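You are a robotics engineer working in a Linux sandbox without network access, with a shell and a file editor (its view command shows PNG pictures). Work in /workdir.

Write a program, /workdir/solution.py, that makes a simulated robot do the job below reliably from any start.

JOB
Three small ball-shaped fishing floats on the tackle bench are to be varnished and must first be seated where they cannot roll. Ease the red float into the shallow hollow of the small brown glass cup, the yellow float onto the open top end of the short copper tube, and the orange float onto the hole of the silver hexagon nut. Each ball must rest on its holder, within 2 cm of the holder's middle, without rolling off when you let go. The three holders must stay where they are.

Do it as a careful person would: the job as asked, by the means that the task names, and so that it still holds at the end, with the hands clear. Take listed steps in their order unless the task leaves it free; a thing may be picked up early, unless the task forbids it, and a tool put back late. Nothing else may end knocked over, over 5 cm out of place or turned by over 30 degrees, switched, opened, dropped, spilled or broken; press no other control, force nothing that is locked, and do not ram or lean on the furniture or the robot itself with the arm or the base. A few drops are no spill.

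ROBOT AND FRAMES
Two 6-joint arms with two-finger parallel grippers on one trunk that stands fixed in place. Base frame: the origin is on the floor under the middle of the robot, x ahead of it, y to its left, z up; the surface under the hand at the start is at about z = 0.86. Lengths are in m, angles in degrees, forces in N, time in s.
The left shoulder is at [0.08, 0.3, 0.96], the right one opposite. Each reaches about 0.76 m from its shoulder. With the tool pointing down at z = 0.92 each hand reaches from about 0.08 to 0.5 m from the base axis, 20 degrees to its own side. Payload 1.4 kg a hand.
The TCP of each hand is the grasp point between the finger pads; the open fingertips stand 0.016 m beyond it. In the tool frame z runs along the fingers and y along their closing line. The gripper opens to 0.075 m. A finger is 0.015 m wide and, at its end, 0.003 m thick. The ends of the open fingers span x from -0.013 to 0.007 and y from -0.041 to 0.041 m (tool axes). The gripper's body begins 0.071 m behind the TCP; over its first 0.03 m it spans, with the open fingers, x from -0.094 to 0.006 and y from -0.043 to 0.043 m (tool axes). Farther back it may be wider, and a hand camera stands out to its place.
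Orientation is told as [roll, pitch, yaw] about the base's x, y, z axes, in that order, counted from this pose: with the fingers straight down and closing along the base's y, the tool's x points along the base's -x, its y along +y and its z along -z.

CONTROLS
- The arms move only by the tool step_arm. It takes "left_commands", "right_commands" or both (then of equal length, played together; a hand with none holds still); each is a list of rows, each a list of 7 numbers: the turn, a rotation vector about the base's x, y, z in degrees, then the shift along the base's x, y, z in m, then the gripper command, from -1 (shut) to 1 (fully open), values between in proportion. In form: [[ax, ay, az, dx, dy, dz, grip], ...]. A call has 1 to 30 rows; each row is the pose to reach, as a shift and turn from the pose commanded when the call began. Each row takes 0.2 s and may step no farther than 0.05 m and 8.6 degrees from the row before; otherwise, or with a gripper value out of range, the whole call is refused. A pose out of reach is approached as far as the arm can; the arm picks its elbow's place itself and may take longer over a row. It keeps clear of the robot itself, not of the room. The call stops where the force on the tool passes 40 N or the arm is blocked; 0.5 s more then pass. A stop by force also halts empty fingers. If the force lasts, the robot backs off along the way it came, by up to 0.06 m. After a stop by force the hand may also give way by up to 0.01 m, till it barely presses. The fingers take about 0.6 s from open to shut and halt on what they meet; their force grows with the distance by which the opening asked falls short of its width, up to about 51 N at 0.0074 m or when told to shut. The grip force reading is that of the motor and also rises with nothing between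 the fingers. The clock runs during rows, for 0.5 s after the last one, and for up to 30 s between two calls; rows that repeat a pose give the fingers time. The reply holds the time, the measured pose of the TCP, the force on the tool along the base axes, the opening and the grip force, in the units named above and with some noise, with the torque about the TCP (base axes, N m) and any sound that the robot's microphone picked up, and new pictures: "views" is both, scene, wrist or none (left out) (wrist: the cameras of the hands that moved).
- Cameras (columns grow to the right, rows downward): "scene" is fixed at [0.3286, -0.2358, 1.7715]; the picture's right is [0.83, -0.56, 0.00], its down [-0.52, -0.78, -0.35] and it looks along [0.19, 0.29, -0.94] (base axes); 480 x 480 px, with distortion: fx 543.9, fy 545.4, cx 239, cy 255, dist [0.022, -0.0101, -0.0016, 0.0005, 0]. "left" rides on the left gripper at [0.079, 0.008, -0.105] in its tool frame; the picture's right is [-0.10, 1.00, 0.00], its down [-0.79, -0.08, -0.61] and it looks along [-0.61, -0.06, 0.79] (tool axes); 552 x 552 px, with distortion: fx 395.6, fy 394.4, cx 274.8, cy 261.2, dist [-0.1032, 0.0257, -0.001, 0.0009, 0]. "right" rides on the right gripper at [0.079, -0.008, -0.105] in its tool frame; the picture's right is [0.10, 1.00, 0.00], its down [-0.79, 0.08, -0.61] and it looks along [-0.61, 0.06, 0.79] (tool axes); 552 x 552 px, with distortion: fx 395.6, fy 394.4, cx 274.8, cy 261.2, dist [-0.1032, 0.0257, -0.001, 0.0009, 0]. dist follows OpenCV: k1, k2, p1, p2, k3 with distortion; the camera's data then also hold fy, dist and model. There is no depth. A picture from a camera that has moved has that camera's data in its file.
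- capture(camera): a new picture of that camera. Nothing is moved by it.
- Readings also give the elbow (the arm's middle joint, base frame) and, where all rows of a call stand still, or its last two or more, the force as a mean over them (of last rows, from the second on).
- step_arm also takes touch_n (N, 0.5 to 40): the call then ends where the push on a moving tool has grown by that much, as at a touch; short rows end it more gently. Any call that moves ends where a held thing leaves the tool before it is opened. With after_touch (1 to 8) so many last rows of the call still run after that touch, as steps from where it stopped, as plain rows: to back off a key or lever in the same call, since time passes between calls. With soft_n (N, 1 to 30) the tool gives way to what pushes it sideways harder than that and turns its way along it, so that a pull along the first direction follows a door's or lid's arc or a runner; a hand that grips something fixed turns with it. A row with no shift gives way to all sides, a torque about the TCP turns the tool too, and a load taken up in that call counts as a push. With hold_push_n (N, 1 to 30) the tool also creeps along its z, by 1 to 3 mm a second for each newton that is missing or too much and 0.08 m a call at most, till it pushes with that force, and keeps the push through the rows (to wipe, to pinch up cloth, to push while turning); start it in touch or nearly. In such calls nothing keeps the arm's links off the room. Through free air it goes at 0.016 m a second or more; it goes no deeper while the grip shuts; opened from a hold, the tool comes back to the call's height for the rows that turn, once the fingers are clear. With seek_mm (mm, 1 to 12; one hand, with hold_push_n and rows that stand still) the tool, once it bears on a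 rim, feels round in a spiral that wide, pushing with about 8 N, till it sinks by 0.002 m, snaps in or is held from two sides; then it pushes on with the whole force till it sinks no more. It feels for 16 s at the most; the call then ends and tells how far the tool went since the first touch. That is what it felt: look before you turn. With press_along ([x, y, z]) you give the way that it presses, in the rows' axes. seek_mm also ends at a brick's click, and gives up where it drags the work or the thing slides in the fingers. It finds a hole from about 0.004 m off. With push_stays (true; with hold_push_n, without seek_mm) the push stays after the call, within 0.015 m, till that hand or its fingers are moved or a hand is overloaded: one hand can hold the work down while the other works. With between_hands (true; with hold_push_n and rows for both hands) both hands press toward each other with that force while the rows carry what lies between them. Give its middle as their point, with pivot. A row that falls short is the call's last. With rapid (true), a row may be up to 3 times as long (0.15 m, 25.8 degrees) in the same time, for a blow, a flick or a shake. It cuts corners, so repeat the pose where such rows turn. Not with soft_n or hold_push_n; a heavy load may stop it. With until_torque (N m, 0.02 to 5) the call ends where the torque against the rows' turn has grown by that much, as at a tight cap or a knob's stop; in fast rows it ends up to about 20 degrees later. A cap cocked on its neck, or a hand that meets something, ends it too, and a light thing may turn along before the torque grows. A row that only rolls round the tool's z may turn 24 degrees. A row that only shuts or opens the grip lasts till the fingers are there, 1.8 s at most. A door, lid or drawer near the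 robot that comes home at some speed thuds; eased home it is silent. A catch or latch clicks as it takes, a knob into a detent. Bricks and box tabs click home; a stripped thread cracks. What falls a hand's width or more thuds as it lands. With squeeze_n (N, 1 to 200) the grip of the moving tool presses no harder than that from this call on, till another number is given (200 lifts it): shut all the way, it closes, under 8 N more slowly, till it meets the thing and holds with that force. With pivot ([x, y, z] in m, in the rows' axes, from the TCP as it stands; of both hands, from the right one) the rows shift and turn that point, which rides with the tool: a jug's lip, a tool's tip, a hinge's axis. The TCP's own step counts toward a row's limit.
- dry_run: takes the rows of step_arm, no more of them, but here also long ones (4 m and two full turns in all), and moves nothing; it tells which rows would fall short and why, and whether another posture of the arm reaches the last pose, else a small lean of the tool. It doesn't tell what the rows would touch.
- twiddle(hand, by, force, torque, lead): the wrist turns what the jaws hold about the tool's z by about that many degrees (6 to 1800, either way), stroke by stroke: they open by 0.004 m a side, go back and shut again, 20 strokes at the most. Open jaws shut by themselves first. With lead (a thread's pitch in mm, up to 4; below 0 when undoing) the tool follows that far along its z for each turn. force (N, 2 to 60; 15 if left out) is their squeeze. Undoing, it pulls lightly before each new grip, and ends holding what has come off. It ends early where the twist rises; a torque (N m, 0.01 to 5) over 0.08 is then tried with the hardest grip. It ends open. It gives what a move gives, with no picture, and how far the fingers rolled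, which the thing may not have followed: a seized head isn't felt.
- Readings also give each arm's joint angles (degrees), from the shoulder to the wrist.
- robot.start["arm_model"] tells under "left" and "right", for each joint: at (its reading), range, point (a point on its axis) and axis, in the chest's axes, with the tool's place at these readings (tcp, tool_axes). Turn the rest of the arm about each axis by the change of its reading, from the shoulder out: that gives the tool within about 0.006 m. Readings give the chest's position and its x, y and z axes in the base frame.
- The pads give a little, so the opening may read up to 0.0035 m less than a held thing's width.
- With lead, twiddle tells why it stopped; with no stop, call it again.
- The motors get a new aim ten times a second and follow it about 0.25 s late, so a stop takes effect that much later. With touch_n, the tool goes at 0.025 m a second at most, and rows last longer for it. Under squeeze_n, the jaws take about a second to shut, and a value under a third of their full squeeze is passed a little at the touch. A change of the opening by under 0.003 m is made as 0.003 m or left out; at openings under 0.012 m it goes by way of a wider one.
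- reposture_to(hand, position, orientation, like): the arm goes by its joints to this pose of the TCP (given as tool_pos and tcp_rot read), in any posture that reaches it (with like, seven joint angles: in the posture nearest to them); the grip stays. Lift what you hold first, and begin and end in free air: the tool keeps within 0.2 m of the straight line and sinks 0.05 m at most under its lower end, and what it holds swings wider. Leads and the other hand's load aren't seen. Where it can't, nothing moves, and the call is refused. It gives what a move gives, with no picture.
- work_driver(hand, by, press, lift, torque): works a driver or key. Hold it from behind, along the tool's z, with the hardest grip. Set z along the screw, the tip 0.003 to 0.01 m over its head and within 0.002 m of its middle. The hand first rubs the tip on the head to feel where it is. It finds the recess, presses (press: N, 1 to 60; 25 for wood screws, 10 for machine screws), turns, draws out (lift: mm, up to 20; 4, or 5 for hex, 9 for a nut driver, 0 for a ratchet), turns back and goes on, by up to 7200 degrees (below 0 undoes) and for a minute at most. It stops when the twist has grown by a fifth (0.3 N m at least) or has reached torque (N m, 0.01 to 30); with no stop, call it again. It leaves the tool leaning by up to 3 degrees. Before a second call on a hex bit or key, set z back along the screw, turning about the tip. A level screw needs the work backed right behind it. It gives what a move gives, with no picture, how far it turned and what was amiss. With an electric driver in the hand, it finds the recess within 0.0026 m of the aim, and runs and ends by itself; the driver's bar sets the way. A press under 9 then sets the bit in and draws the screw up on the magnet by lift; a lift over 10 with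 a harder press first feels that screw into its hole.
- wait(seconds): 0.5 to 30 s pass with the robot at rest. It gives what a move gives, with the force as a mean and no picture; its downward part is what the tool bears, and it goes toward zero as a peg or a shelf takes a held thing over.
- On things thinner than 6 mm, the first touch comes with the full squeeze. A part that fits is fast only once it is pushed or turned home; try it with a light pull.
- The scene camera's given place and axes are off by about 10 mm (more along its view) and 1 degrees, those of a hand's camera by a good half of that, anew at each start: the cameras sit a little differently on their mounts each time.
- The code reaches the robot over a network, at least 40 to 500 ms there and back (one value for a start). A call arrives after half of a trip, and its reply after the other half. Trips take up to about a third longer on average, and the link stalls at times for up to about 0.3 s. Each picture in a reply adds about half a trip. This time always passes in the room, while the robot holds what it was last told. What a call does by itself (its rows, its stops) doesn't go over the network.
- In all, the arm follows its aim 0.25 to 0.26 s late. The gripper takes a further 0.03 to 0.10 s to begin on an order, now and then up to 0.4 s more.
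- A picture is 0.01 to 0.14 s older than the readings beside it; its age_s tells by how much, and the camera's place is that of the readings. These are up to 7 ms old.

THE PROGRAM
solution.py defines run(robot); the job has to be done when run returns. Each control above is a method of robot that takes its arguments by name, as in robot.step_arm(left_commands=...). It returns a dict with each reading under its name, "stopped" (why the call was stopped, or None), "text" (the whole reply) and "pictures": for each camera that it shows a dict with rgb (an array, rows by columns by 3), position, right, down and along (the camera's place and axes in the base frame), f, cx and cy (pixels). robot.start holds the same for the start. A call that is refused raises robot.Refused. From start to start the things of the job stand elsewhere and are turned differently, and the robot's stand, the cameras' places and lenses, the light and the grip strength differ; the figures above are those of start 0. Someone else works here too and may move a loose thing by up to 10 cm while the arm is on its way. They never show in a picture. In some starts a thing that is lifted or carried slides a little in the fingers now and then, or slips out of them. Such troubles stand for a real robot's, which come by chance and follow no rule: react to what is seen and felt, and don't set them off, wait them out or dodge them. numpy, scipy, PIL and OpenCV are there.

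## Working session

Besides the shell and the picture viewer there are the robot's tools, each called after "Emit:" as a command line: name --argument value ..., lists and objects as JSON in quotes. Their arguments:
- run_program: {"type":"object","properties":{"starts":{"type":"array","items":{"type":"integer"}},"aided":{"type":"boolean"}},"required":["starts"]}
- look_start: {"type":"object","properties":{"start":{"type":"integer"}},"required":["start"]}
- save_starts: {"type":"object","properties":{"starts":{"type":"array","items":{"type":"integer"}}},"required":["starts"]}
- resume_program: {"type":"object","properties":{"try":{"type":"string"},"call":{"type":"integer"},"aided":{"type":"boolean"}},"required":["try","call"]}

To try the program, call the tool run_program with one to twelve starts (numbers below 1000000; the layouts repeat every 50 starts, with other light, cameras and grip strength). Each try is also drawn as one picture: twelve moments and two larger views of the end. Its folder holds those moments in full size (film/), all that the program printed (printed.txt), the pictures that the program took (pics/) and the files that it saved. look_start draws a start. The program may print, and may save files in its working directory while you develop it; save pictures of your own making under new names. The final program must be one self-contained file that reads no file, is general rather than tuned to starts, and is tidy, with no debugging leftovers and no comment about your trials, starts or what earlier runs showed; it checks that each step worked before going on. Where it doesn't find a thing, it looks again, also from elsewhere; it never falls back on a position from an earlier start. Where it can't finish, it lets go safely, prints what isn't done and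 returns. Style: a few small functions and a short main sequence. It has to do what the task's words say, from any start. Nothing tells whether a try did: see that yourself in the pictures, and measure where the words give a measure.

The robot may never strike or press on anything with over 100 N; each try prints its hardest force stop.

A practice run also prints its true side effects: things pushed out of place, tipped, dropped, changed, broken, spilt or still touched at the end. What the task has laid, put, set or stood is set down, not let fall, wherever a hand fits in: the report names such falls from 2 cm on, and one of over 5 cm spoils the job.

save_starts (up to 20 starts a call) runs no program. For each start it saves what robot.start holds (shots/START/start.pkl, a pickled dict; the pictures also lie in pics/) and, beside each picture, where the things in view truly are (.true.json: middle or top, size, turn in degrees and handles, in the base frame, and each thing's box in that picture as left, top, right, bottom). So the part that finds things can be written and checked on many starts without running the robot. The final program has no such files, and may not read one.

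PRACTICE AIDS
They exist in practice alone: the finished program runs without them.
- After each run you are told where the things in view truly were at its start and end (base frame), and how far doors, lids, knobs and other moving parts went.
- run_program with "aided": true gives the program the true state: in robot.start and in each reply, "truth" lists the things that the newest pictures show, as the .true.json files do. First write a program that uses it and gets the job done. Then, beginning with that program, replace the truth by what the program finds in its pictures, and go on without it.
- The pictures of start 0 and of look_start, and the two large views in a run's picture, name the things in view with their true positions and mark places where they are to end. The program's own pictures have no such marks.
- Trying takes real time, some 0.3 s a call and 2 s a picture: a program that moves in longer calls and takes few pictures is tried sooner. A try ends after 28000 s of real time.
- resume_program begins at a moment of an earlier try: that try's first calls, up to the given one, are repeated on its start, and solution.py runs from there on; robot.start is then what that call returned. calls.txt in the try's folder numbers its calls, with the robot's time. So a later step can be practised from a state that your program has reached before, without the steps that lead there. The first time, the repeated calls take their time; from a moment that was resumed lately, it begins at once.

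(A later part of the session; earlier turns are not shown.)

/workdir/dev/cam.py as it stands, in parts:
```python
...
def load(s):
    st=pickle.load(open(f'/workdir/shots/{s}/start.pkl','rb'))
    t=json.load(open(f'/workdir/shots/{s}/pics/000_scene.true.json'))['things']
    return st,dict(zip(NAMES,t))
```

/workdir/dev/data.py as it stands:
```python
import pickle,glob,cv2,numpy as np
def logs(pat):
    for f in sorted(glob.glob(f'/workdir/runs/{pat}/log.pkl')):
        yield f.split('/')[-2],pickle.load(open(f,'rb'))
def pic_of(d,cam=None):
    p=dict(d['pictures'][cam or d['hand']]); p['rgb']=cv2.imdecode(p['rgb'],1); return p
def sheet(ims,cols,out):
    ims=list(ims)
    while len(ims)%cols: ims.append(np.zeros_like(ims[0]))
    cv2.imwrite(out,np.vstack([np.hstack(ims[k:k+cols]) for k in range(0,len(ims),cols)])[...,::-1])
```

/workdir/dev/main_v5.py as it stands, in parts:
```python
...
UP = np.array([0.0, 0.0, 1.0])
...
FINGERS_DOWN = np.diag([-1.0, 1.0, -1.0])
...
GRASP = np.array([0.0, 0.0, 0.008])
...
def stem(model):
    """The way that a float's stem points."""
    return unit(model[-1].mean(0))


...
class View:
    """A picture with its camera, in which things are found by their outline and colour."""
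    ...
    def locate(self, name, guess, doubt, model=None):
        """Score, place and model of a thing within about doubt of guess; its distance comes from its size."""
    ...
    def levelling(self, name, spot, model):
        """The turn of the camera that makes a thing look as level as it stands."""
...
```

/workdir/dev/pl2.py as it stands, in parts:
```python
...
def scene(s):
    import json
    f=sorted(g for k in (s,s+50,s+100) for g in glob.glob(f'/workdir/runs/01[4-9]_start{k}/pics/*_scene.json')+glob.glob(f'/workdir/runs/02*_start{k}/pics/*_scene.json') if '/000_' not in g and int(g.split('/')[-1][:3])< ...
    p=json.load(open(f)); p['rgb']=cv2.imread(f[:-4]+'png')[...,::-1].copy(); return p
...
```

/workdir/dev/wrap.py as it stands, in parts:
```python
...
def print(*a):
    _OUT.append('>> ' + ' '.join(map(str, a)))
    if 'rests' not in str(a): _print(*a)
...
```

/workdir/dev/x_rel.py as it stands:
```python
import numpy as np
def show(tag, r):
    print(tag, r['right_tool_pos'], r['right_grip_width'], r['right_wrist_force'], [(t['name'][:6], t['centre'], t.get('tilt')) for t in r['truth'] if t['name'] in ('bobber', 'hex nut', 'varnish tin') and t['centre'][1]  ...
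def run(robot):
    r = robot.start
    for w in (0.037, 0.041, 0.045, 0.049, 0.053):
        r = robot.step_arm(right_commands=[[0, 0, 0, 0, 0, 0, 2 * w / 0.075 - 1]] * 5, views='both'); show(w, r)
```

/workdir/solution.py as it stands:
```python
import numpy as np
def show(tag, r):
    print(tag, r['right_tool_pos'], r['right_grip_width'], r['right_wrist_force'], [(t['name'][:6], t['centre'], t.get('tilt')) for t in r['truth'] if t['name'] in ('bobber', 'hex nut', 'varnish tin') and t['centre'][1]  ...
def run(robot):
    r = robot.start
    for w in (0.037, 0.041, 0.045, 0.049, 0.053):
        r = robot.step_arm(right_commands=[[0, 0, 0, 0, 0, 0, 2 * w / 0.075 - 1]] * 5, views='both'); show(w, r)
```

View /workdir/dev/v.png

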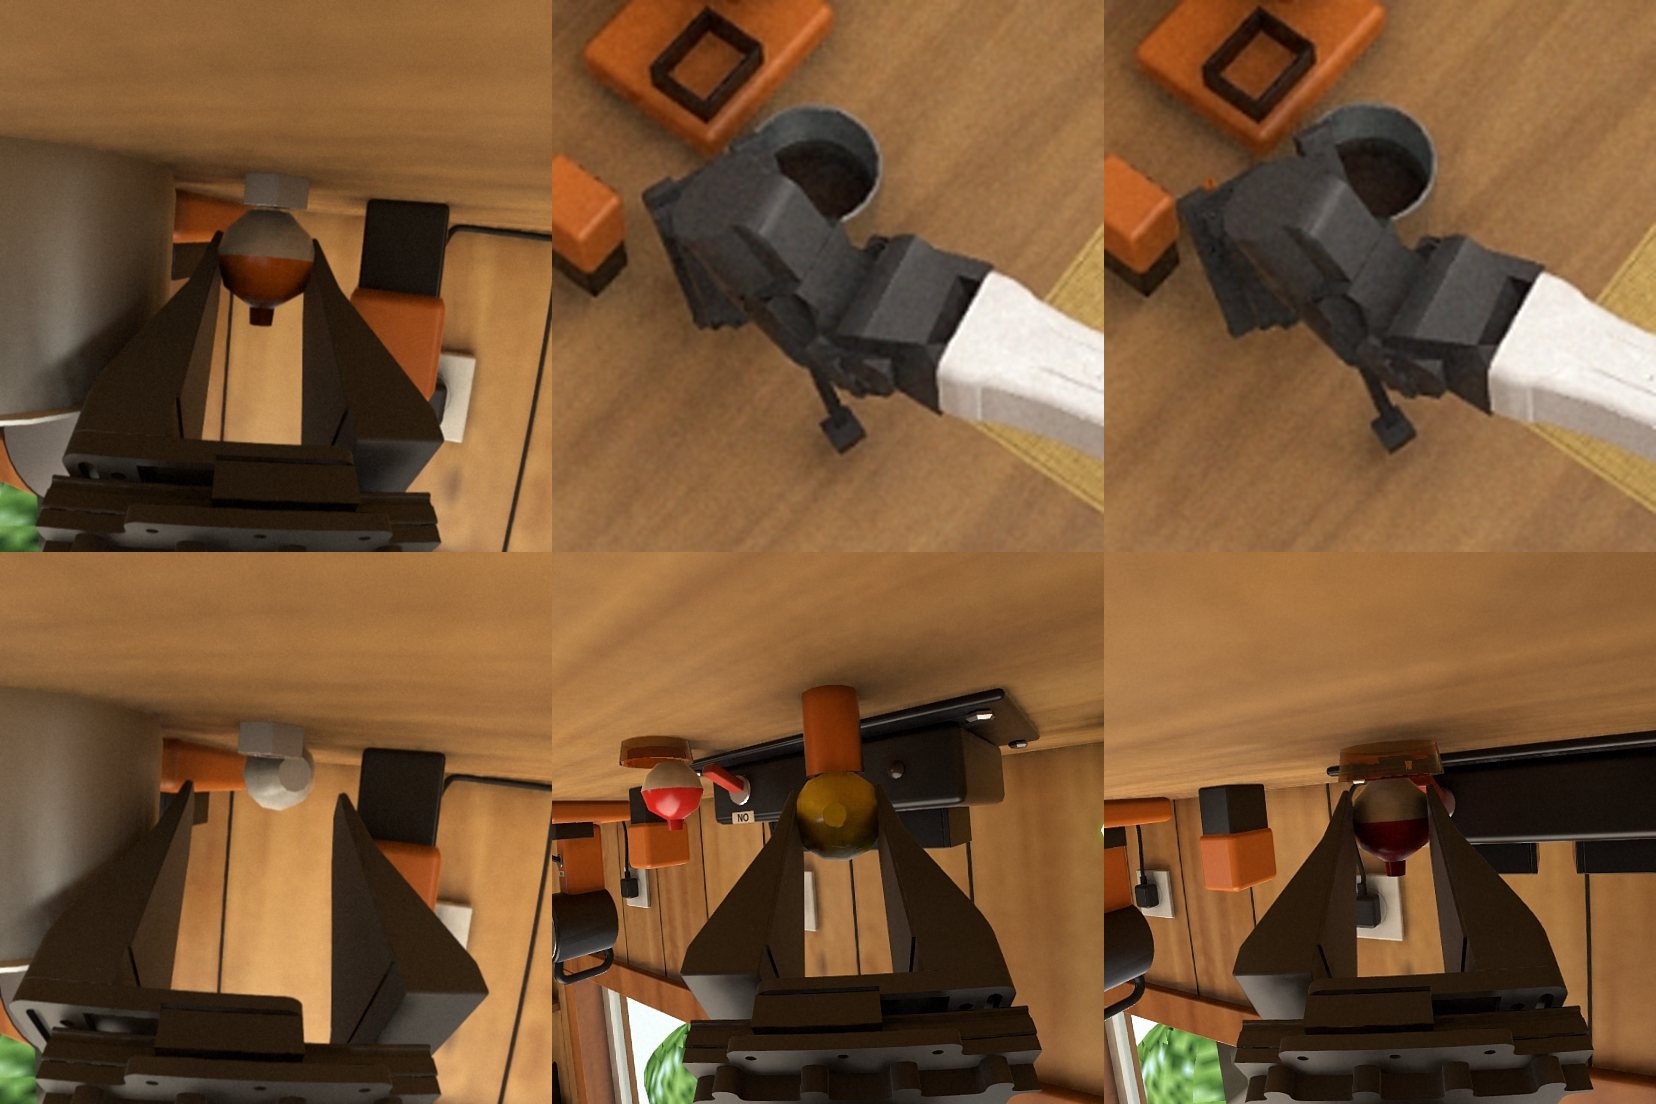

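Emit:
resume_program --try "029_start40" --call 65 --aided true

```text
start 40: the program ran to its end; ended at 196 s after 5 calls; force stops 0; side effects: none; picture: runs/036_start40/film.png
truly, at the start (base frame, m): bobber middle [0.495, 0.018, 0.876], turned -29.0 degrees; copper coupler middle [0.7, 0.14, 0.877], turned 30.0 degrees; bobber middle [0.418, -0.029, 0.876], turned -116.0 degrees; caster cup middle [0.623, -0.001, 0.866], turned 1.0 degrees; bobber middle [0.418, -0.198, 0.876], turned -156.0 degrees; hex nut middle [0.746, -0.235, 0.865], turned 102.0 degrees; reel cloth middle [0.47, -0.36, 0.86], its own corners [[0.563, -0.457, 0.86], [0.556, -0.257, 0.86], [0.377, -0.263, 0.86], [0.384, -0.463, 0.86]], 100% lying open; paint brush middle [0.47, 0.23, 0.868], turned 90.0 degrees; sanding block middle [0.51, 0.45, 0.875], turned 90.0 degrees; middle top tackle chest drawer middle [0.615, 0.305, 0.702], slid to 0.0 (shut 0.0, open 0.385); spooler crank middle [0.67, 0.366, 0.977], turned to 0.0 degrees (shut 0.0, open 360.0); varnish tin middle [0.72, -0.31, 0.895], turned 0.0 degrees; right top tackle chest drawer middle [0.614, -0.109, 0.703], slid to 0.0 (shut 0.0, open 0.385); middle second tackle chest drawer middle [0.615, 0.305, 0.517], slid to 0.0 (shut 0.0, open 0.385); dock sign middle [0.47, -0.73, 0.88], turned -90.0 degrees; battery pack middle [0.82, -0.19, 0.905], turned 0.0 degrees
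truly, at the end (base frame, m): bobber middle [0.698, 0.14, 0.91], turned 1.0 degrees; copper coupler middle [0.7, 0.14, 0.877], turned 30.0 degrees; bobber middle [0.622, -0.002, 0.888], turned -126.0 degrees; caster cup middle [0.623, -0.001, 0.866], turned 1.0 degrees; bobber middle [0.75, -0.237, 0.886], turned 171.0 degrees; hex nut middle [0.746, -0.235, 0.865], turned 102.0 degrees; varnish tin middle [0.719, -0.315, 0.895], turned 0.0 degrees; battery pack middle [0.82, -0.19, 0.905], turned 0.0 degrees; dock lamp switch middle [0.835, -0.41, 0.938], turned to -0.0 degrees (shut 0.0, open 50.0); dock lamp middle [0.861, -0.381, 1.0], turned -90.0 degrees; charger switch middle [0.75, 0.01, 0.879], turned to -0.0 degrees (shut 0.0, open 50.0); sanding block middle [0.51, 0.45, 0.875], turned 90.0 degrees; pack charger cord middle [0.956, -0.084, 0.89]; pack charger plug middle [0.987, -0.15, 1.02], turned -90.0 degrees; paint brush middle [0.47, 0.23, 0.868], turned 90.0 degrees; reel cloth middle [0.47, -0.36, 0.86], its own corners [[0.563, -0.457, 0.86], [0.556, -0.257, 0.86], [0.377, -0.263, 0.86], [0.384, -0.463, 0.86]], 100% lying open
truly, parts that move: middle top tackle chest drawer slides from 0 (shut) to 385 (open) mm: 0 at the start, 0 to 0 on the way, 0 at the end; spooler crank turns from 0 (shut) to 360 (open) degrees: 0 at the start, 0 to 0 on the way, 0 at the end; right top tackle chest drawer slides from 0 (shut) to 385 (open) mm: 0 at the start, 0 to 0 on the way, 0 at the end; middle second tackle chest drawer slides from 0 (shut) to 385 (open) mm: 0 at the start, 0 to 0 on the way, 0 at the end; dock lamp switch turns from 0 (shut) to 50 (open) degrees: -0 at the start, -0 to -0 on the way, -0 at the end; charger switch turns from 0 (shut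) to 50 (open) degrees: -0 at the start, -0 to -0 on the way, -0 at the end
0.037 [0.7545, -0.2156, 0.9163] 0.0372 [-2.4, -0.6, 0.7] [('bobber', [0.75, -0.237, 0.886], 0), ('hex nu', [0.746, -0.235, 0.865], 0), ('varnis', [0.72, -0.31, 0.895], 0)]
0.041 [0.7539, -0.2161, 0.9096] 0.0412 [-1.3, 0.4, 0.5] [('bobber', [0.75, -0.237, 0.886], 0), ('hex nu', [0.746, -0.235, 0.865], 0), ('varnis', [0.72, -0.31, 0.895], 0)]
0.045 [0.7544, -0.216, 0.9115] 0.0452 [4.7, 0.8, 0.3] [('bobber', [0.75, -0.237, 0.886], 0), ('hex nu', [0.746, -0.235, 0.865], 0), ('varnis', [0.719, -0.312, 0.895], 0)]
0.049 [0.7545, -0.2157, 0.9116] 0.0492 [2.3, 0.8, 0.2] [('bobber', [0.75, -0.237, 0.886], 0), ('hex nu', [0.746, -0.235, 0.865], 0), ('varnis', [0.719, -0.314, 0.895], 0)]
0.053 [0.7543, -0.2151, 0.911] 0.0532 [-4.8, -1.5, 0.2] [('bobber', [0.75, -0.237, 0.886], 0), ('hex nu', [0.746, -0.235, 0.865], 0), ('varnis', [0.719, -0.315, 0.895], 0)]
```

```bash
cd /workdir && sed -e 's/for w in (0.037, 0.041, 0.045, 0.049, 0.053)/for w in (0.053,)/' dev/x_rel.py > solution.py; python - <<'E'
import json,glob
f=glob.glob('/workdir/shots/0/**/*scene.true.json',recursive=True)[0]
j=json.load(open(f)); j=j if isinstance(j,list) else j.get('things',j)
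for t in j: print({k:v for k,v in t.items() if k in('name','centre','size','top')})
E
```

```text
{'name': 'bobber', 'centre': [0.513, 0.017, 0.876], 'size': [0.032, 0.032, 0.032]}
{'name': 'copper coupler', 'centre': [0.602, 0.207, 0.877], 'size': [0.024, 0.024, 0.034]}
{'name': 'bobber', 'centre': [0.456, -0.014, 0.876], 'size': [0.032, 0.032, 0.032]}
{'name': 'caster cup', 'centre': [0.583, 0.07, 0.866], 'size': [0.04, 0.04, 0.012]}
{'name': 'bobber', 'centre': [0.442, -0.264, 0.876], 'size': [0.032, 0.032, 0.032]}
{'name': 'hex nut', 'centre': [0.623, -0.211, 0.865], 'size': [0.024, 0.021, 0.01]}
{'name': 'paint brush', 'centre': [0.456, 0.18, 0.868], 'size': [0.22, 0.051, 0.017]}
{'name': 'sanding block', 'centre': [0.496, 0.4, 0.875], 'size': [0.11, 0.062, 0.03]}
{'name': 'reel cloth', 'centre': [0.42, -0.41, 0.86]}
{'name': 'spooler crank', 'centre': [0.62, 0.316, 0.977]}
{'name': 'reel spool', 'centre': [0.42, 0.59, 0.878], 'size': [0.058, 0.058, 0.036]}
{'name': 'right top tackle chest drawer', 'centre': [0.564, -0.159, 0.703]}
{'name': 'reel spool', 'centre': [0.42, 0.68, 0.878], 'size': [0.058, 0.058, 0.036]}
{'name': 'varnish tin', 'centre': [0.706, -0.36, 0.895], 'size': [0.09, 0.088, 0.07]}
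{'name': 'middle second tackle chest drawer', 'centre': [0.565, 0.255, 0.517]}
{'name': 'battery pack', 'centre': [0.82, 0.28, 0.905], 'size': [0.056, 0.042, 0.09]}
```

Emit:
resume_program --try "029_start40" --call 65 --aided true

```text
start 40: the program ran to its end; ended at 187 s after 1 calls; force stops 0; side effects: varnish tin is still touched; picture: runs/037_start40/film.png
truly, at the start (base frame, m): bobber middle [0.495, 0.018, 0.876], turned -29.0 degrees; copper coupler middle [0.7, 0.14, 0.877], turned 30.0 degrees; bobber middle [0.418, -0.029, 0.876], turned -116.0 degrees; caster cup middle [0.623, -0.001, 0.866], turned 1.0 degrees; bobber middle [0.418, -0.198, 0.876], turned -156.0 degrees; hex nut middle [0.746, -0.235, 0.865], turned 102.0 degrees; reel cloth middle [0.47, -0.36, 0.86], its own corners [[0.563, -0.457, 0.86], [0.556, -0.257, 0.86], [0.377, -0.263, 0.86], [0.384, -0.463, 0.86]], 100% lying open; paint brush middle [0.47, 0.23, 0.868], turned 90.0 degrees; sanding block middle [0.51, 0.45, 0.875], turned 90.0 degrees; middle top tackle chest drawer middle [0.615, 0.305, 0.702], slid to 0.0 (shut 0.0, open 0.385); spooler crank middle [0.67, 0.366, 0.977], turned to 0.0 degrees (shut 0.0, open 360.0); varnish tin middle [0.72, -0.31, 0.895], turned 0.0 degrees; right top tackle chest drawer middle [0.614, -0.109, 0.703], slid to 0.0 (shut 0.0, open 0.385); middle second tackle chest drawer middle [0.615, 0.305, 0.517], slid to 0.0 (shut 0.0, open 0.385); dock sign middle [0.47, -0.73, 0.88], turned -90.0 degrees; battery pack middle [0.82, -0.19, 0.905], turned 0.0 degrees
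truly, at the end (base frame, m): bobber middle [0.698, 0.14, 0.91], turned 1.0 degrees; copper coupler middle [0.7, 0.14, 0.877], turned 30.0 degrees; bobber middle [0.622, -0.002, 0.888], turned -126.0 degrees; caster cup middle [0.623, -0.001, 0.866], turned 1.0 degrees; bobber middle [0.75, -0.237, 0.886], turned 171.0 degrees; hex nut middle [0.746, -0.235, 0.865], turned 102.0 degrees; varnish tin middle [0.72, -0.313, 0.895], turned -1.0 degrees; battery pack middle [0.82, -0.19, 0.905], turned 0.0 degrees; dock lamp switch middle [0.835, -0.41, 0.938], turned to -0.0 degrees (shut 0.0, open 50.0); dock lamp middle [0.861, -0.381, 1.0], turned -90.0 degrees; charger switch middle [0.75, 0.01, 0.879], turned to -0.0 degrees (shut 0.0, open 50.0); sanding block middle [0.51, 0.45, 0.875], turned 90.0 degrees; pack charger cord middle [0.956, -0.084, 0.89]; pack charger plug middle [0.987, -0.15, 1.02], turned -90.0 degrees; paint brush middle [0.47, 0.23, 0.868], turned 90.0 degrees; reel spool middle [0.47, 0.64, 0.878], turned -90.0 degrees
truly, parts that move: middle top tackle chest drawer slides from 0 (shut) to 385 (open) mm: 0 at the start, 0 to 0 on the way, 0 at the end; spooler crank turns from 0 (shut) to 360 (open) degrees: 0 at the start, 0 to 0 on the way, 0 at the end; right top tackle chest drawer slides from 0 (shut) to 385 (open) mm: 0 at the start, 0 to 0 on the way, 0 at the end; middle second tackle chest drawer slides from 0 (shut) to 385 (open) mm: 0 at the start, 0 to 0 on the way, 0 at the end; dock lamp switch turns from 0 (shut) to 50 (open) degrees: -0 at the start, -0 to -0 on the way, -0 at the end; charger switch turns from 0 (shut) to 50 (open) degrees: -0 at the start, -0 to -0 on the way, -0 at the end
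0.053 [0.7554, -0.2143, 0.9191] 0.0532 [-2.0, -0.5, 1.0] [('bobber', [0.75, -0.237, 0.886], 0), ('hex nu', [0.746, -0.235, 0.865], 0), ('varnis', [0.72, -0.313, 0.895], 0)]
```

```bash
cd /workdir && cat > dev/x_rel.py <<'E'
import numpy as np, time, os
def show(tag, r):
    print(tag, r['time_s'], r['right_tool_pos'], r['right_grip_width'], r['right_wrist_force'], [(t['name'][:6], t['centre'], t.get('tilt')) for t in r['truth'] if t['name'] in ('bobber', 'hex nut', 'varnish tin') and t['centre'][1] < -0.1], r['stopped'])
def run(robot):
    d = 0.7 + os.urandom(1)[0] / 255 * 0.7
    time.sleep(d)
    r = robot.step_arm(right_commands=[[0, 0, 0, 0, 0, 0, 2 * 0.0532 / 0.075 - 1]] * 6, squeeze_n=12, views='wrist'); show(d, r)
E
cp dev/x_rel.py solution.py; cat runs/032_start40/printed.txt | head -3; ls runs/032_start40/film runs/032_start40/pics
```

```text
left [0.2864, 0.4282, 0.9898] [-0.5, -12.7, 30.8] 0.075 [-29.9, -4.8, 0.0, 106.2, 65.9, 89.7, 0.9] [-2.6, -1.7, -1.9] [0.0, -0.01, 0.03]
right [0.7555, -0.2142, 0.9192] [10.8, -62.9, -28.4] 0.0532 [11.7, 68.8, 0.0, 31.9, 18.9, 114.8, 18.9] [-6.8, -1.3, 0.9] [0.04, -0.02, 0.0]
right [('bobber', [0.698, 0.14, 0.91], 0), ('copper', [0.7, 0.14, 0.877], 0), ('bobber', [0.622, -0.002, 0.888], 0), ('bobber', [0.798, -0.245, 0.875], 90), ('hex nu', [0.746, -0.235, 0.865], 0)]
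runs/032_start40/film:
00_182s.png
01_182s.png
02_182s.png
03_189s.png
04_189s.png
05_189s.png
06_189s.png
07_189s.png
08_189s.png
09_189s.png
10_189s.png
11_189s.png

runs/032_start40/pics:
092_right.json
092_right.png
093_left.json
093_left.png
094_scene.json
094_scene.png
```

Emit:
resume_program --try "029_start40" --call 65 --aided true

```text
start 40: the program ran to its end; ended at 188 s after 1 calls; force stops 0; side effects: none; picture: runs/038_start40/film.png
truly, at the start (base frame, m): bobber middle [0.495, 0.018, 0.876], turned -29.0 degrees; copper coupler middle [0.7, 0.14, 0.877], turned 30.0 degrees; bobber middle [0.418, -0.029, 0.876], turned -116.0 degrees; caster cup middle [0.623, -0.001, 0.866], turned 1.0 degrees; bobber middle [0.418, -0.198, 0.876], turned -156.0 degrees; hex nut middle [0.746, -0.235, 0.865], turned 102.0 degrees; reel cloth middle [0.47, -0.36, 0.86], its own corners [[0.563, -0.457, 0.86], [0.556, -0.257, 0.86], [0.377, -0.263, 0.86], [0.384, -0.463, 0.86]], 100% lying open; paint brush middle [0.47, 0.23, 0.868], turned 90.0 degrees; sanding block middle [0.51, 0.45, 0.875], turned 90.0 degrees; middle top tackle chest drawer middle [0.615, 0.305, 0.702], slid to 0.0 (shut 0.0, open 0.385); spooler crank middle [0.67, 0.366, 0.977], turned to 0.0 degrees (shut 0.0, open 360.0); varnish tin middle [0.72, -0.31, 0.895], turned 0.0 degrees; right top tackle chest drawer middle [0.614, -0.109, 0.703], slid to 0.0 (shut 0.0, open 0.385); middle second tackle chest drawer middle [0.615, 0.305, 0.517], slid to 0.0 (shut 0.0, open 0.385); dock sign middle [0.47, -0.73, 0.88], turned -90.0 degrees; battery pack middle [0.82, -0.19, 0.905], turned 0.0 degrees
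truly, at the end (base frame, m): bobber middle [0.698, 0.14, 0.91], turned 1.0 degrees; copper coupler middle [0.7, 0.14, 0.877], turned 30.0 degrees; bobber middle [0.622, -0.002, 0.888], turned -126.0 degrees; caster cup middle [0.623, -0.001, 0.866], turned 1.0 degrees; bobber middle [0.798, -0.246, 0.875], turned 49.0 degrees; hex nut middle [0.746, -0.235, 0.865], turned 102.0 degrees; varnish tin middle [0.72, -0.313, 0.895], turned -1.0 degrees; battery pack middle [0.82, -0.19, 0.905], turned 0.0 degrees; dock lamp switch middle [0.835, -0.41, 0.938], turned to -0.0 degrees (shut 0.0, open 50.0); dock lamp middle [0.861, -0.381, 1.0], turned -90.0 degrees; charger switch middle [0.75, 0.01, 0.879], turned to -0.0 degrees (shut 0.0, open 50.0); sanding block middle [0.51, 0.45, 0.875], turned 90.0 degrees; pack charger cord middle [0.956, -0.084, 0.89]; pack charger plug middle [0.987, -0.15, 1.02], turned -90.0 degrees; paint brush middle [0.47, 0.23, 0.868], turned 90.0 degrees; reel spool middle [0.47, 0.64, 0.878], turned -90.0 degrees
truly, parts that move: middle top tackle chest drawer slides from 0 (shut) to 385 (open) mm: 0 at the start, 0 to 0 on the way, 0 at the end; spooler crank turns from 0 (shut) to 360 (open) degrees: 0 at the start, 0 to 0 on the way, 0 at the end; right top tackle chest drawer slides from 0 (shut) to 385 (open) mm: 0 at the start, 0 to 0 on the way, 0 at the end; middle second tackle chest drawer slides from 0 (shut) to 385 (open) mm: 0 at the start, 0 to 0 on the way, 0 at the end; dock lamp switch turns from 0 (shut) to 50 (open) degrees: -0 at the start, -0 to -0 on the way, -0 at the end; charger switch turns from 0 (shut) to 50 (open) degrees: -0 at the start, -0 to -0 on the way, -0 at the end
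0.7905882352941176 187.4 [0.7553, -0.2144, 0.9186] 0.0532 [-3.5, -0.8, 0.7] [('bobber', [0.798, -0.246, 0.875], 90), ('hex nu', [0.746, -0.235, 0.865], 0), ('varnis', [0.72, -0.313, 0.895], 0)] None
```

Emit:
resume_program --try "029_start40" --call 65 --aided true

```text
start 40: the program ran to its end; ended at 189 s after 1 calls; force stops 0; side effects: varnish tin is still touched; picture: runs/039_start40/film.png
truly, at the start (base frame, m): bobber middle [0.495, 0.018, 0.876], turned -29.0 degrees; copper coupler middle [0.7, 0.14, 0.877], turned 30.0 degrees; bobber middle [0.418, -0.029, 0.876], turned -116.0 degrees; caster cup middle [0.623, -0.001, 0.866], turned 1.0 degrees; bobber middle [0.418, -0.198, 0.876], turned -156.0 degrees; hex nut middle [0.746, -0.235, 0.865], turned 102.0 degrees; reel cloth middle [0.47, -0.36, 0.86], its own corners [[0.563, -0.457, 0.86], [0.556, -0.257, 0.86], [0.377, -0.263, 0.86], [0.384, -0.463, 0.86]], 100% lying open; paint brush middle [0.47, 0.23, 0.868], turned 90.0 degrees; sanding block middle [0.51, 0.45, 0.875], turned 90.0 degrees; middle top tackle chest drawer middle [0.615, 0.305, 0.702], slid to 0.0 (shut 0.0, open 0.385); spooler crank middle [0.67, 0.366, 0.977], turned to 0.0 degrees (shut 0.0, open 360.0); varnish tin middle [0.72, -0.31, 0.895], turned 0.0 degrees; right top tackle chest drawer middle [0.614, -0.109, 0.703], slid to 0.0 (shut 0.0, open 0.385); middle second tackle chest drawer middle [0.615, 0.305, 0.517], slid to 0.0 (shut 0.0, open 0.385); dock sign middle [0.47, -0.73, 0.88], turned -90.0 degrees; battery pack middle [0.82, -0.19, 0.905], turned 0.0 degrees
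truly, at the end (base frame, m): bobber middle [0.698, 0.14, 0.91], turned 1.0 degrees; copper coupler middle [0.7, 0.14, 0.877], turned 30.0 degrees; bobber middle [0.622, -0.002, 0.888], turned -126.0 degrees; caster cup middle [0.623, -0.001, 0.866], turned 1.0 degrees; bobber middle [0.749, -0.237, 0.886], turned 170.0 degrees; hex nut middle [0.746, -0.235, 0.865], turned 102.0 degrees; varnish tin middle [0.72, -0.313, 0.895], turned -1.0 degrees; battery pack middle [0.82, -0.19, 0.905], turned 0.0 degrees; dock lamp switch middle [0.835, -0.41, 0.938], turned to -0.0 degrees (shut 0.0, open 50.0); dock lamp middle [0.861, -0.381, 1.0], turned -90.0 degrees; charger switch middle [0.75, 0.01, 0.879], turned to -0.0 degrees (shut 0.0, open 50.0); sanding block middle [0.51, 0.45, 0.875], turned 90.0 degrees; pack charger cord middle [0.956, -0.084, 0.89]; pack charger plug middle [0.987, -0.15, 1.02], turned -90.0 degrees; paint brush middle [0.47, 0.23, 0.868], turned 90.0 degrees; reel spool middle [0.47, 0.64, 0.878], turned -90.0 degrees
truly, parts that move: middle top tackle chest drawer slides from 0 (shut) to 385 (open) mm: 0 at the start, 0 to 0 on the way, 0 at the end; spooler crank turns from 0 (shut) to 360 (open) degrees: 0 at the start, 0 to 0 on the way, 0 at the end; right top tackle chest drawer slides from 0 (shut) to 385 (open) mm: 0 at the start, 0 to 0 on the way, 0 at the end; middle second tackle chest drawer slides from 0 (shut) to 385 (open) mm: 0 at the start, 0 to 0 on the way, 0 at the end; dock lamp switch turns from 0 (shut) to 50 (open) degrees: -0 at the start, -0 to -0 on the way, -0 at the end; charger switch turns from 0 (shut) to 50 (open) degrees: -0 at the start, -0 to -0 on the way, -0 at the end
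1.3780392156862744 188.1 [0.7553, -0.2142, 0.9189] 0.0532 [-5.4, -1.2, 0.5] [('bobber', [0.749, -0.237, 0.886], 0), ('hex nu', [0.746, -0.235, 0.865], 0), ('varnis', [0.72, -0.313, 0.895], 0)] None
```

Emit:
resume_program --try "029_start40" --call 65 --aided true

```text
start 40: the program ran to its end; ended at 189 s after 1 calls; force stops 0; side effects: varnish tin is still touched; picture: runs/040_start40/film.png
truly, at the start (base frame, m): bobber middle [0.495, 0.018, 0.876], turned -29.0 degrees; copper coupler middle [0.7, 0.14, 0.877], turned 30.0 degrees; bobber middle [0.418, -0.029, 0.876], turned -116.0 degrees; caster cup middle [0.623, -0.001, 0.866], turned 1.0 degrees; bobber middle [0.418, -0.198, 0.876], turned -156.0 degrees; hex nut middle [0.746, -0.235, 0.865], turned 102.0 degrees; reel cloth middle [0.47, -0.36, 0.86], its own corners [[0.563, -0.457, 0.86], [0.556, -0.257, 0.86], [0.377, -0.263, 0.86], [0.384, -0.463, 0.86]], 100% lying open; paint brush middle [0.47, 0.23, 0.868], turned 90.0 degrees; sanding block middle [0.51, 0.45, 0.875], turned 90.0 degrees; middle top tackle chest drawer middle [0.615, 0.305, 0.702], slid to 0.0 (shut 0.0, open 0.385); spooler crank middle [0.67, 0.366, 0.977], turned to 0.0 degrees (shut 0.0, open 360.0); varnish tin middle [0.72, -0.31, 0.895], turned 0.0 degrees; right top tackle chest drawer middle [0.614, -0.109, 0.703], slid to 0.0 (shut 0.0, open 0.385); middle second tackle chest drawer middle [0.615, 0.305, 0.517], slid to 0.0 (shut 0.0, open 0.385); dock sign middle [0.47, -0.73, 0.88], turned -90.0 degrees; battery pack middle [0.82, -0.19, 0.905], turned 0.0 degrees
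truly, at the end (base frame, m): bobber middle [0.698, 0.14, 0.91], turned 1.0 degrees; copper coupler middle [0.7, 0.14, 0.877], turned 30.0 degrees; bobber middle [0.622, -0.002, 0.888], turned -126.0 degrees; caster cup middle [0.623, -0.001, 0.866], turned 1.0 degrees; bobber middle [0.749, -0.237, 0.886], turned 170.0 degrees; hex nut middle [0.746, -0.235, 0.865], turned 102.0 degrees; varnish tin middle [0.72, -0.313, 0.895], turned -1.0 degrees; battery pack middle [0.82, -0.19, 0.905], turned 0.0 degrees; dock lamp switch middle [0.835, -0.41, 0.938], turned to -0.0 degrees (shut 0.0, open 50.0); dock lamp middle [0.861, -0.381, 1.0], turned -90.0 degrees; charger switch middle [0.75, 0.01, 0.879], turned to -0.0 degrees (shut 0.0, open 50.0); sanding block middle [0.51, 0.45, 0.875], turned 90.0 degrees; pack charger cord middle [0.956, -0.084, 0.89]; pack charger plug middle [0.987, -0.15, 1.02], turned -90.0 degrees; paint brush middle [0.47, 0.23, 0.868], turned 90.0 degrees; reel spool middle [0.47, 0.64, 0.878], turned -90.0 degrees
truly, parts that move: middle top tackle chest drawer slides from 0 (shut) to 385 (open) mm: 0 at the start, 0 to 0 on the way, 0 at the end; spooler crank turns from 0 (shut) to 360 (open) degrees: 0 at the start, 0 to 0 on the way, 0 at the end; right top tackle chest drawer slides from 0 (shut) to 385 (open) mm: 0 at the start, 0 to 0 on the way, 0 at the end; middle second tackle chest drawer slides from 0 (shut) to 385 (open) mm: 0 at the start, 0 to 0 on the way, 0 at the end; dock lamp switch turns from 0 (shut) to 50 (open) degrees: -0 at the start, -0 to -0 on the way, -0 at the end; charger switch turns from 0 (shut) to 50 (open) degrees: -0 at the start, -0 to -0 on the way, -0 at the end
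1.3505882352941176 188.0 [0.7553, -0.2142, 0.9189] 0.0532 [-5.4, -1.2, 0.5] [('bobber', [0.749, -0.237, 0.886], 0), ('hex nu', [0.746, -0.235, 0.865], 0), ('varnis', [0.72, -0.313, 0.895], 0)] None
```

```bash
cd /workdir && cat > dev/x_rel.py <<'E'
import numpy as np, time, os
def show(tag, r):
    print(tag, r['time_s'], r['right_tool_pos'], r['right_grip_width'], r['right_wrist_force'], [(t['name'][:6], t['centre'], t.get('tilt')) for t in r['truth'] if t['name'] in ('bobber', 'hex nut', 'varnish tin') and t['centre'][1] < -0.1], r['stopped'])
def run(robot):
    d = 0.7905882352941176
    time.sleep(d)
    r = robot.step_arm(right_commands=[[0, 0, 0, 0, 0, 0, 2 * w / 0.075 - 1] for w in [0.0362] * 6], squeeze_n=12, views='wrist'); show(d, r)
E
cp dev/x_rel.py solution.py
```

```text
(no output)
```

Emit:
resume_program --try "029_start40" --call 65 --aided true

```text
start 40: the program ran to its end; ended at 188 s after 1 calls; force stops 0; side effects: none; picture: runs/041_start40/film.png
truly, at the start (base frame, m): bobber middle [0.495, 0.018, 0.876], turned -29.0 degrees; copper coupler middle [0.7, 0.14, 0.877], turned 30.0 degrees; bobber middle [0.418, -0.029, 0.876], turned -116.0 degrees; caster cup middle [0.623, -0.001, 0.866], turned 1.0 degrees; bobber middle [0.418, -0.198, 0.876], turned -156.0 degrees; hex nut middle [0.746, -0.235, 0.865], turned 102.0 degrees; reel cloth middle [0.47, -0.36, 0.86], its own corners [[0.563, -0.457, 0.86], [0.556, -0.257, 0.86], [0.377, -0.263, 0.86], [0.384, -0.463, 0.86]], 100% lying open; paint brush middle [0.47, 0.23, 0.868], turned 90.0 degrees; sanding block middle [0.51, 0.45, 0.875], turned 90.0 degrees; middle top tackle chest drawer middle [0.615, 0.305, 0.702], slid to 0.0 (shut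 0.0, open 0.385); spooler crank middle [0.67, 0.366, 0.977], turned to 0.0 degrees (shut 0.0, open 360.0); varnish tin middle [0.72, -0.31, 0.895], turned 0.0 degrees; right top tackle chest drawer middle [0.614, -0.109, 0.703], slid to 0.0 (shut 0.0, open 0.385); middle second tackle chest drawer middle [0.615, 0.305, 0.517], slid to 0.0 (shut 0.0, open 0.385); dock sign middle [0.47, -0.73, 0.88], turned -90.0 degrees; battery pack middle [0.82, -0.19, 0.905], turned 0.0 degrees
truly, at the end (base frame, m): bobber middle [0.698, 0.14, 0.91], turned 1.0 degrees; copper coupler middle [0.7, 0.14, 0.877], turned 30.0 degrees; bobber middle [0.622, -0.002, 0.888], turned -126.0 degrees; caster cup middle [0.623, -0.001, 0.866], turned 1.0 degrees; bobber middle [0.75, -0.237, 0.886], turned 170.0 degrees; hex nut middle [0.746, -0.235, 0.865], turned 102.0 degrees; varnish tin middle [0.72, -0.31, 0.895], turned 0.0 degrees; battery pack middle [0.82, -0.19, 0.905], turned 0.0 degrees; dock lamp switch middle [0.835, -0.41, 0.938], turned to -0.0 degrees (shut 0.0, open 50.0); dock lamp middle [0.861, -0.381, 1.0], turned -90.0 degrees; charger switch middle [0.75, 0.01, 0.879], turned to -0.0 degrees (shut 0.0, open 50.0); sanding block middle [0.51, 0.45, 0.875], turned 90.0 degrees; pack charger cord middle [0.956, -0.084, 0.89]; pack charger plug middle [0.987, -0.15, 1.02], turned -90.0 degrees; paint brush middle [0.47, 0.23, 0.868], turned 90.0 degrees; reel cloth middle [0.47, -0.36, 0.86], its own corners [[0.563, -0.457, 0.86], [0.556, -0.257, 0.86], [0.377, -0.263, 0.86], [0.384, -0.463, 0.86]], 100% lying open
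truly, parts that move: middle top tackle chest drawer slides from 0 (shut) to 385 (open) mm: 0 at the start, 0 to 0 on the way, 0 at the end; spooler crank turns from 0 (shut) to 360 (open) degrees: 0 at the start, 0 to 0 on the way, 0 at the end; right top tackle chest drawer slides from 0 (shut) to 385 (open) mm: 0 at the start, 0 to 0 on the way, 0 at the end; middle second tackle chest drawer slides from 0 (shut) to 385 (open) mm: 0 at the start, 0 to 0 on the way, 0 at the end; dock lamp switch turns from 0 (shut) to 50 (open) degrees: -0 at the start, -0 to -0 on the way, -0 at the end; charger switch turns from 0 (shut) to 50 (open) degrees: -0 at the start, -0 to -0 on the way, -0 at the end
0.7905882352941176 187.2 [0.7545, -0.2157, 0.9157] 0.0362 [-4.2, -1.0, 0.4] [('bobber', [0.75, -0.237, 0.886], 0), ('hex nu', [0.746, -0.235, 0.865], 0), ('varnis', [0.72, -0.31, 0.895], 0)] None
```

```bash
cd /workdir && sed 's/\[0.0362\] \* 6/[0.041] * 6/' dev/x_rel.py > solution.py
```

```text
(no output)
```

Emit:
resume_program --try "029_start40" --call 65 --aided true

```text
start 40: the program ran to its end; ended at 188 s after 1 calls; force stops 0; side effects: none; picture: runs/042_start40/film.png
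truly, at the start (base frame, m): bobber middle [0.495, 0.018, 0.876], turned -29.0 degrees; copper coupler middle [0.7, 0.14, 0.877], turned 30.0 degrees; bobber middle [0.418, -0.029, 0.876], turned -116.0 degrees; caster cup middle [0.623, -0.001, 0.866], turned 1.0 degrees; bobber middle [0.418, -0.198, 0.876], turned -156.0 degrees; hex nut middle [0.746, -0.235, 0.865], turned 102.0 degrees; reel cloth middle [0.47, -0.36, 0.86], its own corners [[0.563, -0.457, 0.86], [0.556, -0.257, 0.86], [0.377, -0.263, 0.86], [0.384, -0.463, 0.86]], 100% lying open; paint brush middle [0.47, 0.23, 0.868], turned 90.0 degrees; sanding block middle [0.51, 0.45, 0.875], turned 90.0 degrees; middle top tackle chest drawer middle [0.615, 0.305, 0.702], slid to 0.0 (shut 0.0, open 0.385); spooler crank middle [0.67, 0.366, 0.977], turned to 0.0 degrees (shut 0.0, open 360.0); varnish tin middle [0.72, -0.31, 0.895], turned 0.0 degrees; right top tackle chest drawer middle [0.614, -0.109, 0.703], slid to 0.0 (shut 0.0, open 0.385); middle second tackle chest drawer middle [0.615, 0.305, 0.517], slid to 0.0 (shut 0.0, open 0.385); dock sign middle [0.47, -0.73, 0.88], turned -90.0 degrees; battery pack middle [0.82, -0.19, 0.905], turned 0.0 degrees
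truly, at the end (base frame, m): bobber middle [0.698, 0.14, 0.91], turned 1.0 degrees; copper coupler middle [0.7, 0.14, 0.877], turned 30.0 degrees; bobber middle [0.622, -0.002, 0.888], turned -126.0 degrees; caster cup middle [0.623, -0.001, 0.866], turned 1.0 degrees; bobber middle [0.777, -0.262, 0.875], turned -136.0 degrees; hex nut middle [0.746, -0.235, 0.865], turned 102.0 degrees; varnish tin middle [0.72, -0.31, 0.895], turned 0.0 degrees; battery pack middle [0.82, -0.19, 0.905], turned 0.0 degrees; dock lamp switch middle [0.835, -0.41, 0.938], turned to -0.0 degrees (shut 0.0, open 50.0); dock lamp middle [0.861, -0.381, 1.0], turned -90.0 degrees; charger switch middle [0.75, 0.01, 0.879], turned to -0.0 degrees (shut 0.0, open 50.0); sanding block middle [0.51, 0.45, 0.875], turned 90.0 degrees; pack charger cord middle [0.956, -0.084, 0.89]; pack charger plug middle [0.987, -0.15, 1.02], turned -90.0 degrees; paint brush middle [0.47, 0.23, 0.868], turned 90.0 degrees; reel cloth middle [0.47, -0.36, 0.86], its own corners [[0.563, -0.457, 0.86], [0.556, -0.257, 0.86], [0.377, -0.263, 0.86], [0.384, -0.463, 0.86]], 100% lying open
truly, parts that move: middle top tackle chest drawer slides from 0 (shut) to 385 (open) mm: 0 at the start, 0 to 0 on the way, 0 at the end; spooler crank turns from 0 (shut) to 360 (open) degrees: 0 at the start, 0 to 0 on the way, 0 at the end; right top tackle chest drawer slides from 0 (shut) to 385 (open) mm: 0 at the start, 0 to 0 on the way, 0 at the end; middle second tackle chest drawer slides from 0 (shut) to 385 (open) mm: 0 at the start, 0 to 0 on the way, 0 at the end; dock lamp switch turns from 0 (shut) to 50 (open) degrees: -0 at the start, -0 to -0 on the way, -0 at the end; charger switch turns from 0 (shut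) to 50 (open) degrees: -0 at the start, -0 to -0 on the way, -0 at the end
0.7905882352941176 187.2 [0.7544, -0.2157, 0.9156] 0.0412 [-4.2, -1.0, 0.4] [('bobber', [0.777, -0.262, 0.875], 90), ('hex nu', [0.746, -0.235, 0.865], 0), ('varnis', [0.72, -0.31, 0.895], 0)] None
```

```bash
cd /workdir && cp dev/main_v5.py solution.py && export OMP_NUM_THREADS=1 && cat > dev/q1.py <<'E'
import sys,json,glob,cv2,numpy as np
sys.path.insert(0,'dev'); from cand import *
np.set_printoptions(precision=1,suppress=True)
def load(f):
    j=json.load(open(f[:-4]+'.json')); j['rgb']=cv2.imread(f)[...,::-1].copy(); return j
for run_,cam,col,hol,tcp,rot,fl,ho in [('033_start49','left','yellow','tube',[0.6913, 0.1298, 0.9292],[6.8, -54.4, -36.8],[.698,.134,.911],[.706,.129,.894]),
  ('034_start49','left','red','cup',[0.6884, 0.0046, 0.9093],[4.6, -59.5, -24.0],[.706,.007,.889],[.699,.011,.872]),
  ('035_start49','left','red','cup',[0.6911, 0.0054, 0.912],[8.7, -60.7, -48.8],[.7,.009,.89],[.699,.011,.872]),
  ('031_start40','right','orange','nut',[0.7538, -0.2157, 0.9181],[10.6, -62.6, -28.6],[.749,-.238,.888],[.746,-.235,.87])]:
    f=sorted(glob.glob(f'runs/{run_}/pics/*{cam}.png'))[-1]; p=load(f)
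    if 'f' not in p: print(p.keys())
    v=View(p); ax=Rotation.from_euler('xyz',rot,degrees=True).as_matrix()@FINGERS_DOWN
    g=np.array(tcp)+ax@GRASP
    s,a,m=v.locate(col,g,.03); s2,b,m2=v.locate(hol,a-.016*UP,.02)
    t=v.levelling(hol,b,m2); v.eye=tcp+t@(v.eye-tcp); v.axes=v.axes@t.T
    s,a,m=v.locate(col,g,.03); s2,b,m2=v.locate(hol,a-.016*UP,.02)
    print(run_,'scores %.2f %.2f'%(s,s2),'seen',(a-b)*1e3,'true',(np.array(fl)-ho)*1e3,'stem',stem(m),'hold',(a-tcp)@(t@ax)*1e3,Rotation.from_matrix(t).as_rotvec(degrees=True))
E
python dev/q1.py
```

```text
033_start49 scores 1.11 2.21 seen [-14.4   8.   16.4] true [-8.  5. 17.] stem [-0.9  0.3 -0.3] hold [-21.1   0.1  24.3] [-5.1  0.2 -0.1]
034_start49 scores 0.77 1.64 seen [-8.8  5.2  9.8] true [ 7. -4. 17.] stem [-0.5  0.8 -0.3] hold [-8.5  3.4 11. ] [-1.8  2.6  0. ]
035_start49 scores 0.75 1.67 seen [-6.   3.8 15.1] true [ 1. -2. 18.] stem [-0. -0.  1.] hold [-14.    1.9  18.3] [-2.8  0.1 -0. ]
031_start40 scores 1.50 2.39 seen [ 1.  -1.6 18.1] true [ 3. -3. 18.] stem [ 0.8 -0.5  0.3] hold [-4.9 -3.5  7.6] [-3.1  4.   0.1]
```

```bash
cd /workdir && export OMP_NUM_THREADS=1 && cat > dev/q2.py <<'E'
# in-hand tracking: depth deviation from the carry's median vs score
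import sys,numpy as np
sys.path.insert(0,'dev'); from data import *
R=[]
for pat in sys.argv[1:]:
  for name,L in logs(pat):
    cur=[]
    def flush():
        if len(cur)>4:
            a=np.array([c[:5] for c in cur]); med=np.median(a[:,1:4],0)
            for c in cur: R.append((c[0],*(np.array(c[1:4])-med)*1e3,c[4],c[5],name))
        cur.clear()
    for i,(tag,d) in enumerate(L):
        col=d.get('state',{}).get('colour')
        if not col: flush(); continue
        for n in d.get('notes',[]):
            if n[1]==col and len(n)>8:
                v=n[5]@(n[3]-n[4]); r=np.linalg.norm(v); st=n[8][-1].mean(0)
                cur.append((n[2],r,v[0]/r*.137,v[1]/r*.137,abs(st[2])/np.linalg.norm(st)<.7,i))
    flush()
A=np.array([r[:5] for r in R],float)
for ly in (0,1):
  for lo,hi in((0,.8),(.8,1),(1,1.2),(1.2,1.4),(1.4,1.6),(1.6,3)):
    k=(A[:,0]>=lo)&(A[:,0]<hi)&(A[:,4]==ly)
    if k.any(): print('lying' if ly else 'upright',lo,hi,k.sum(),'depth rms %.1f max %.1f'%(np.sqrt((A[k,1]**2).mean()),abs(A[k,1]).max()),'lat rms %.1f %.1f'%(A[k,2].std(),A[k,3].std()))
print([(r[6],r[5],round(float(r[0]),2),round(r[1]),round(r[3])) for r in R if abs(r[1])>5])
E
python dev/q2.py '01[6-9]_*' '02*' '030*'; cat dev/slides.py | head -30; python dev/slides.py '01[2-9]_*' '02*' '030*' 2>&1 | tail -30
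```

```text
upright 1 1.2 10 depth rms 0.7 max 1.5 lat rms 0.2 1.2
upright 1.2 1.4 51 depth rms 1.0 max 4.6 lat rms 0.1 0.9
upright 1.4 1.6 171 depth rms 1.0 max 5.4 lat rms 0.1 0.1
upright 1.6 3 474 depth rms 0.6 max 3.8 lat rms 0.1 0.2
lying 0.8 1 1 depth rms 0.7 max 0.7 lat rms 0.0 0.0
lying 1 1.2 1 depth rms 0.2 max 0.2 lat rms 0.0 0.0
lying 1.2 1.4 6 depth rms 1.1 max 2.2 lat rms 0.1 0.1
lying 1.4 1.6 8 depth rms 1.4 max 2.6 lat rms 0.1 0.3
lying 1.6 3 6 depth rms 1.5 max 2.8 lat rms 0.2 0.2
[('018_start112', 67, 1.52, 5, 1)]
import sys,pickle,numpy as np,cv2
sys.path.insert(0,'/workdir/dev')
from data import logs
from scipy.spatial.transform import Rotation as R
np.set_printoptions(precision=1,suppress=True,linewidth=220)
S={}
for pat in sys.argv[1:]:
  for name,L in logs(pat):
    prev=None
    for i,(tag,d) in enumerate(L):
        h=d.get('hand')
        if not h or 'state' not in d: continue
        col=d['state']['colour']
        if not col and 'pick_up/set_fingers' not in tag: prev=None; continue
        tcp=np.array(d[h+'_tool_pos']); ax=R.from_euler('xyz',d[h+'_tcp_rot'],degrees=True).as_matrix()@np.diag([-1,1,-1.])
        bs=[t for t in d.get('truth',[]) if t['name']=='bobber']
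        if not bs: continue
        t=min(bs,key=lambda t:np.linalg.norm(np.array(t['centre'])-tcp)); b=(np.array(t['centre'])-tcp)@ax*1000
        if prev is not None and np.linalg.norm(b-prev)>6.5: print(name,i,tag,col,'jump',b-prev,'w',d[h+'_grip_width'],'tilt',t['tilt'],d['stopped'])
        prev=b
        for n in d.get('notes',[]):
            if n[0]=='loc' and n[1]==col: S.setdefault(col,[]).append((n[2],name,i))
for c,v in S.items():
    a=np.array([x[0] for x in v]); print(c,len(a),np.percentile(a,[0,1,5,25,50,75,100]).round(2).tolist(),[(round(float(x[0]),2),)+x[1:] for x in sorted(v)[:6]])
014_start18 36 pick_up/rise yellow jump [39.  32.5 50.8] w 0.0131 tilt 90 stopped in row 5 (left hand): the held thing left the tool; the commanded pose is now the measured one
016_start17 16 seat_float/stand_off red jump [ 1.3  1.9 -6.8] w 0.0314 tilt 4 None
016_start17 38 seat_float/stand_off yellow jump [-4.6 -5.8  2.1] w 0.0314 tilt 6 None
016_start9 14 pick_up/rise red jump [ 8.3 -1.5  6.5] w 0.0302 tilt 6 None
017_start52 37 seat_float/stand_off yellow jump [ 4.3  8.4 -1.6] w 0.03 tilt 2 None
017_start54 55 pick_up/rise orange jump [12.3  0.4 10.4] w 0.0295 tilt 12 None
017_start55 16 seat_float/stand_off red jump [-9.1 -5.8 -1.3] w 0.0316 tilt 2 None
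017_start55 37 seat_float/stand_off yellow jump [-4.8 -7.  -1. ] w 0.0313 tilt 2 None
017_start56 45 seat_float/stand_off yellow jump [ 2.7  6.  -2.5] w 0.0301 tilt 0 None
018_start102 51 seat_float/stand_off yellow jump [ 3.9  5.9 -0.5] w 0.0298 tilt 2 None
018_start102 71 seat_float/stand_off yellow jump [ 5.   7.8 -1.7] w 0.0295 tilt 2 None
018_start112 107 seat_float/stand_off orange jump [-3.   7.5  0.5] w 0.03 tilt 1 None
020_start102 72 seat_float/stand_off red jump [-7.6 -2.3  0.5] w 0.0305 tilt 4 None
020_start102 96 seat_float/stand_off yellow jump [ 3.9  8.3 -1.2] w 0.03 tilt 0 None
020_start111 63 seat_float/stand_off orange jump [ 3.3 -7.2  1.2] w 0.0315 tilt 2 None
021_start102 68 seat_float/stand_off yellow jump [ 5.   6.  -0.6] w 0.0298 tilt 3 None
028_start118 36 pick_up/rise yellow jump [14.1 -3.3 80.4] w 0.0043 tilt 90 stopped in row 6 (left hand): the held thing left the tool; the commanded pose is now the measured one
028_start118 49 pick_up/rise yellow jump [ -8.3  10.1 107.3] w 0.0 tilt 90 stopped in row 5 (left hand): the held thing left the tool; the commanded pose is now the measured one
028_start118 81 seat_float/stand_off yellow jump [-2.7  5.5 -2.6] w 0.0296 tilt 93 None
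030_start140 60 pick_up/rise orange jump [ 73.7 -21.2  70.6] w 0.0 tilt 90 stopped in row 6 (right hand): the held thing left the tool; the commanded pose is now the measured one
030_start140 72 pick_up/rise orange jump [6.  1.8 2.4] w 0.032 tilt 86 None
030_start40 59 seat_float/stand_off orange jump [-4.4  6.5 -1.7] w 0.0296 tilt 4 None
030_start40 61 seat_float/close_in/advance orange jump [ 2.5 -6.  -1.1] w 0.0296 tilt 4 None
030_start49 15 pick_up/rise red jump [ 6.5 -0.4  4. ] w 0.0303 tilt 8 None
030_start49 43 pick_up/rise yellow jump [15.6 -1.8  7.7] w 0.0298 tilt 6 None
030_start49 45 seat_float/stand_off yellow jump [-9.3 -6.9  5.1] w 0.0296 tilt 3 None
030_start90 66 seat_float/close_in/advance orange jump [ 3.  -6.5 -2.4] w 0.031 tilt 2 None
red 289 [1.28, 1.38, 1.49, 1.64, 1.73, 1.83, 2.19] [(1.28, '020_start111', 19), (1.31, '020_start111', 20), (1.38, '028_start187', 16), (1.38, '030_start90', 23), (1.39, '030_start90', 25), (1.4, '021_start118', 24)]
yellow 305 [1.28, 1.34, 1.43, 1.64, 1.78, 1.91, 2.23] [(1.28, '018_start112', 65), (1.28, '018_start112', 66), (1.33, '018_start112', 45), (1.34, '013_start3', 73), (1.34, '028_start187', 35), (1.37, '020_start111', 42)]
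orange 296 [-0.05, 0.65, 1.18, 1.41, 1.57, 1.67, 1.92] [(-0.05, '014_start19', 58), (-0.03, '014_start19', 57), (0.63, '017_start54', 58), (0.65, '014_start19', 56), (0.72, '017_start54', 57), (0.94, '030_start140', 78)]
```

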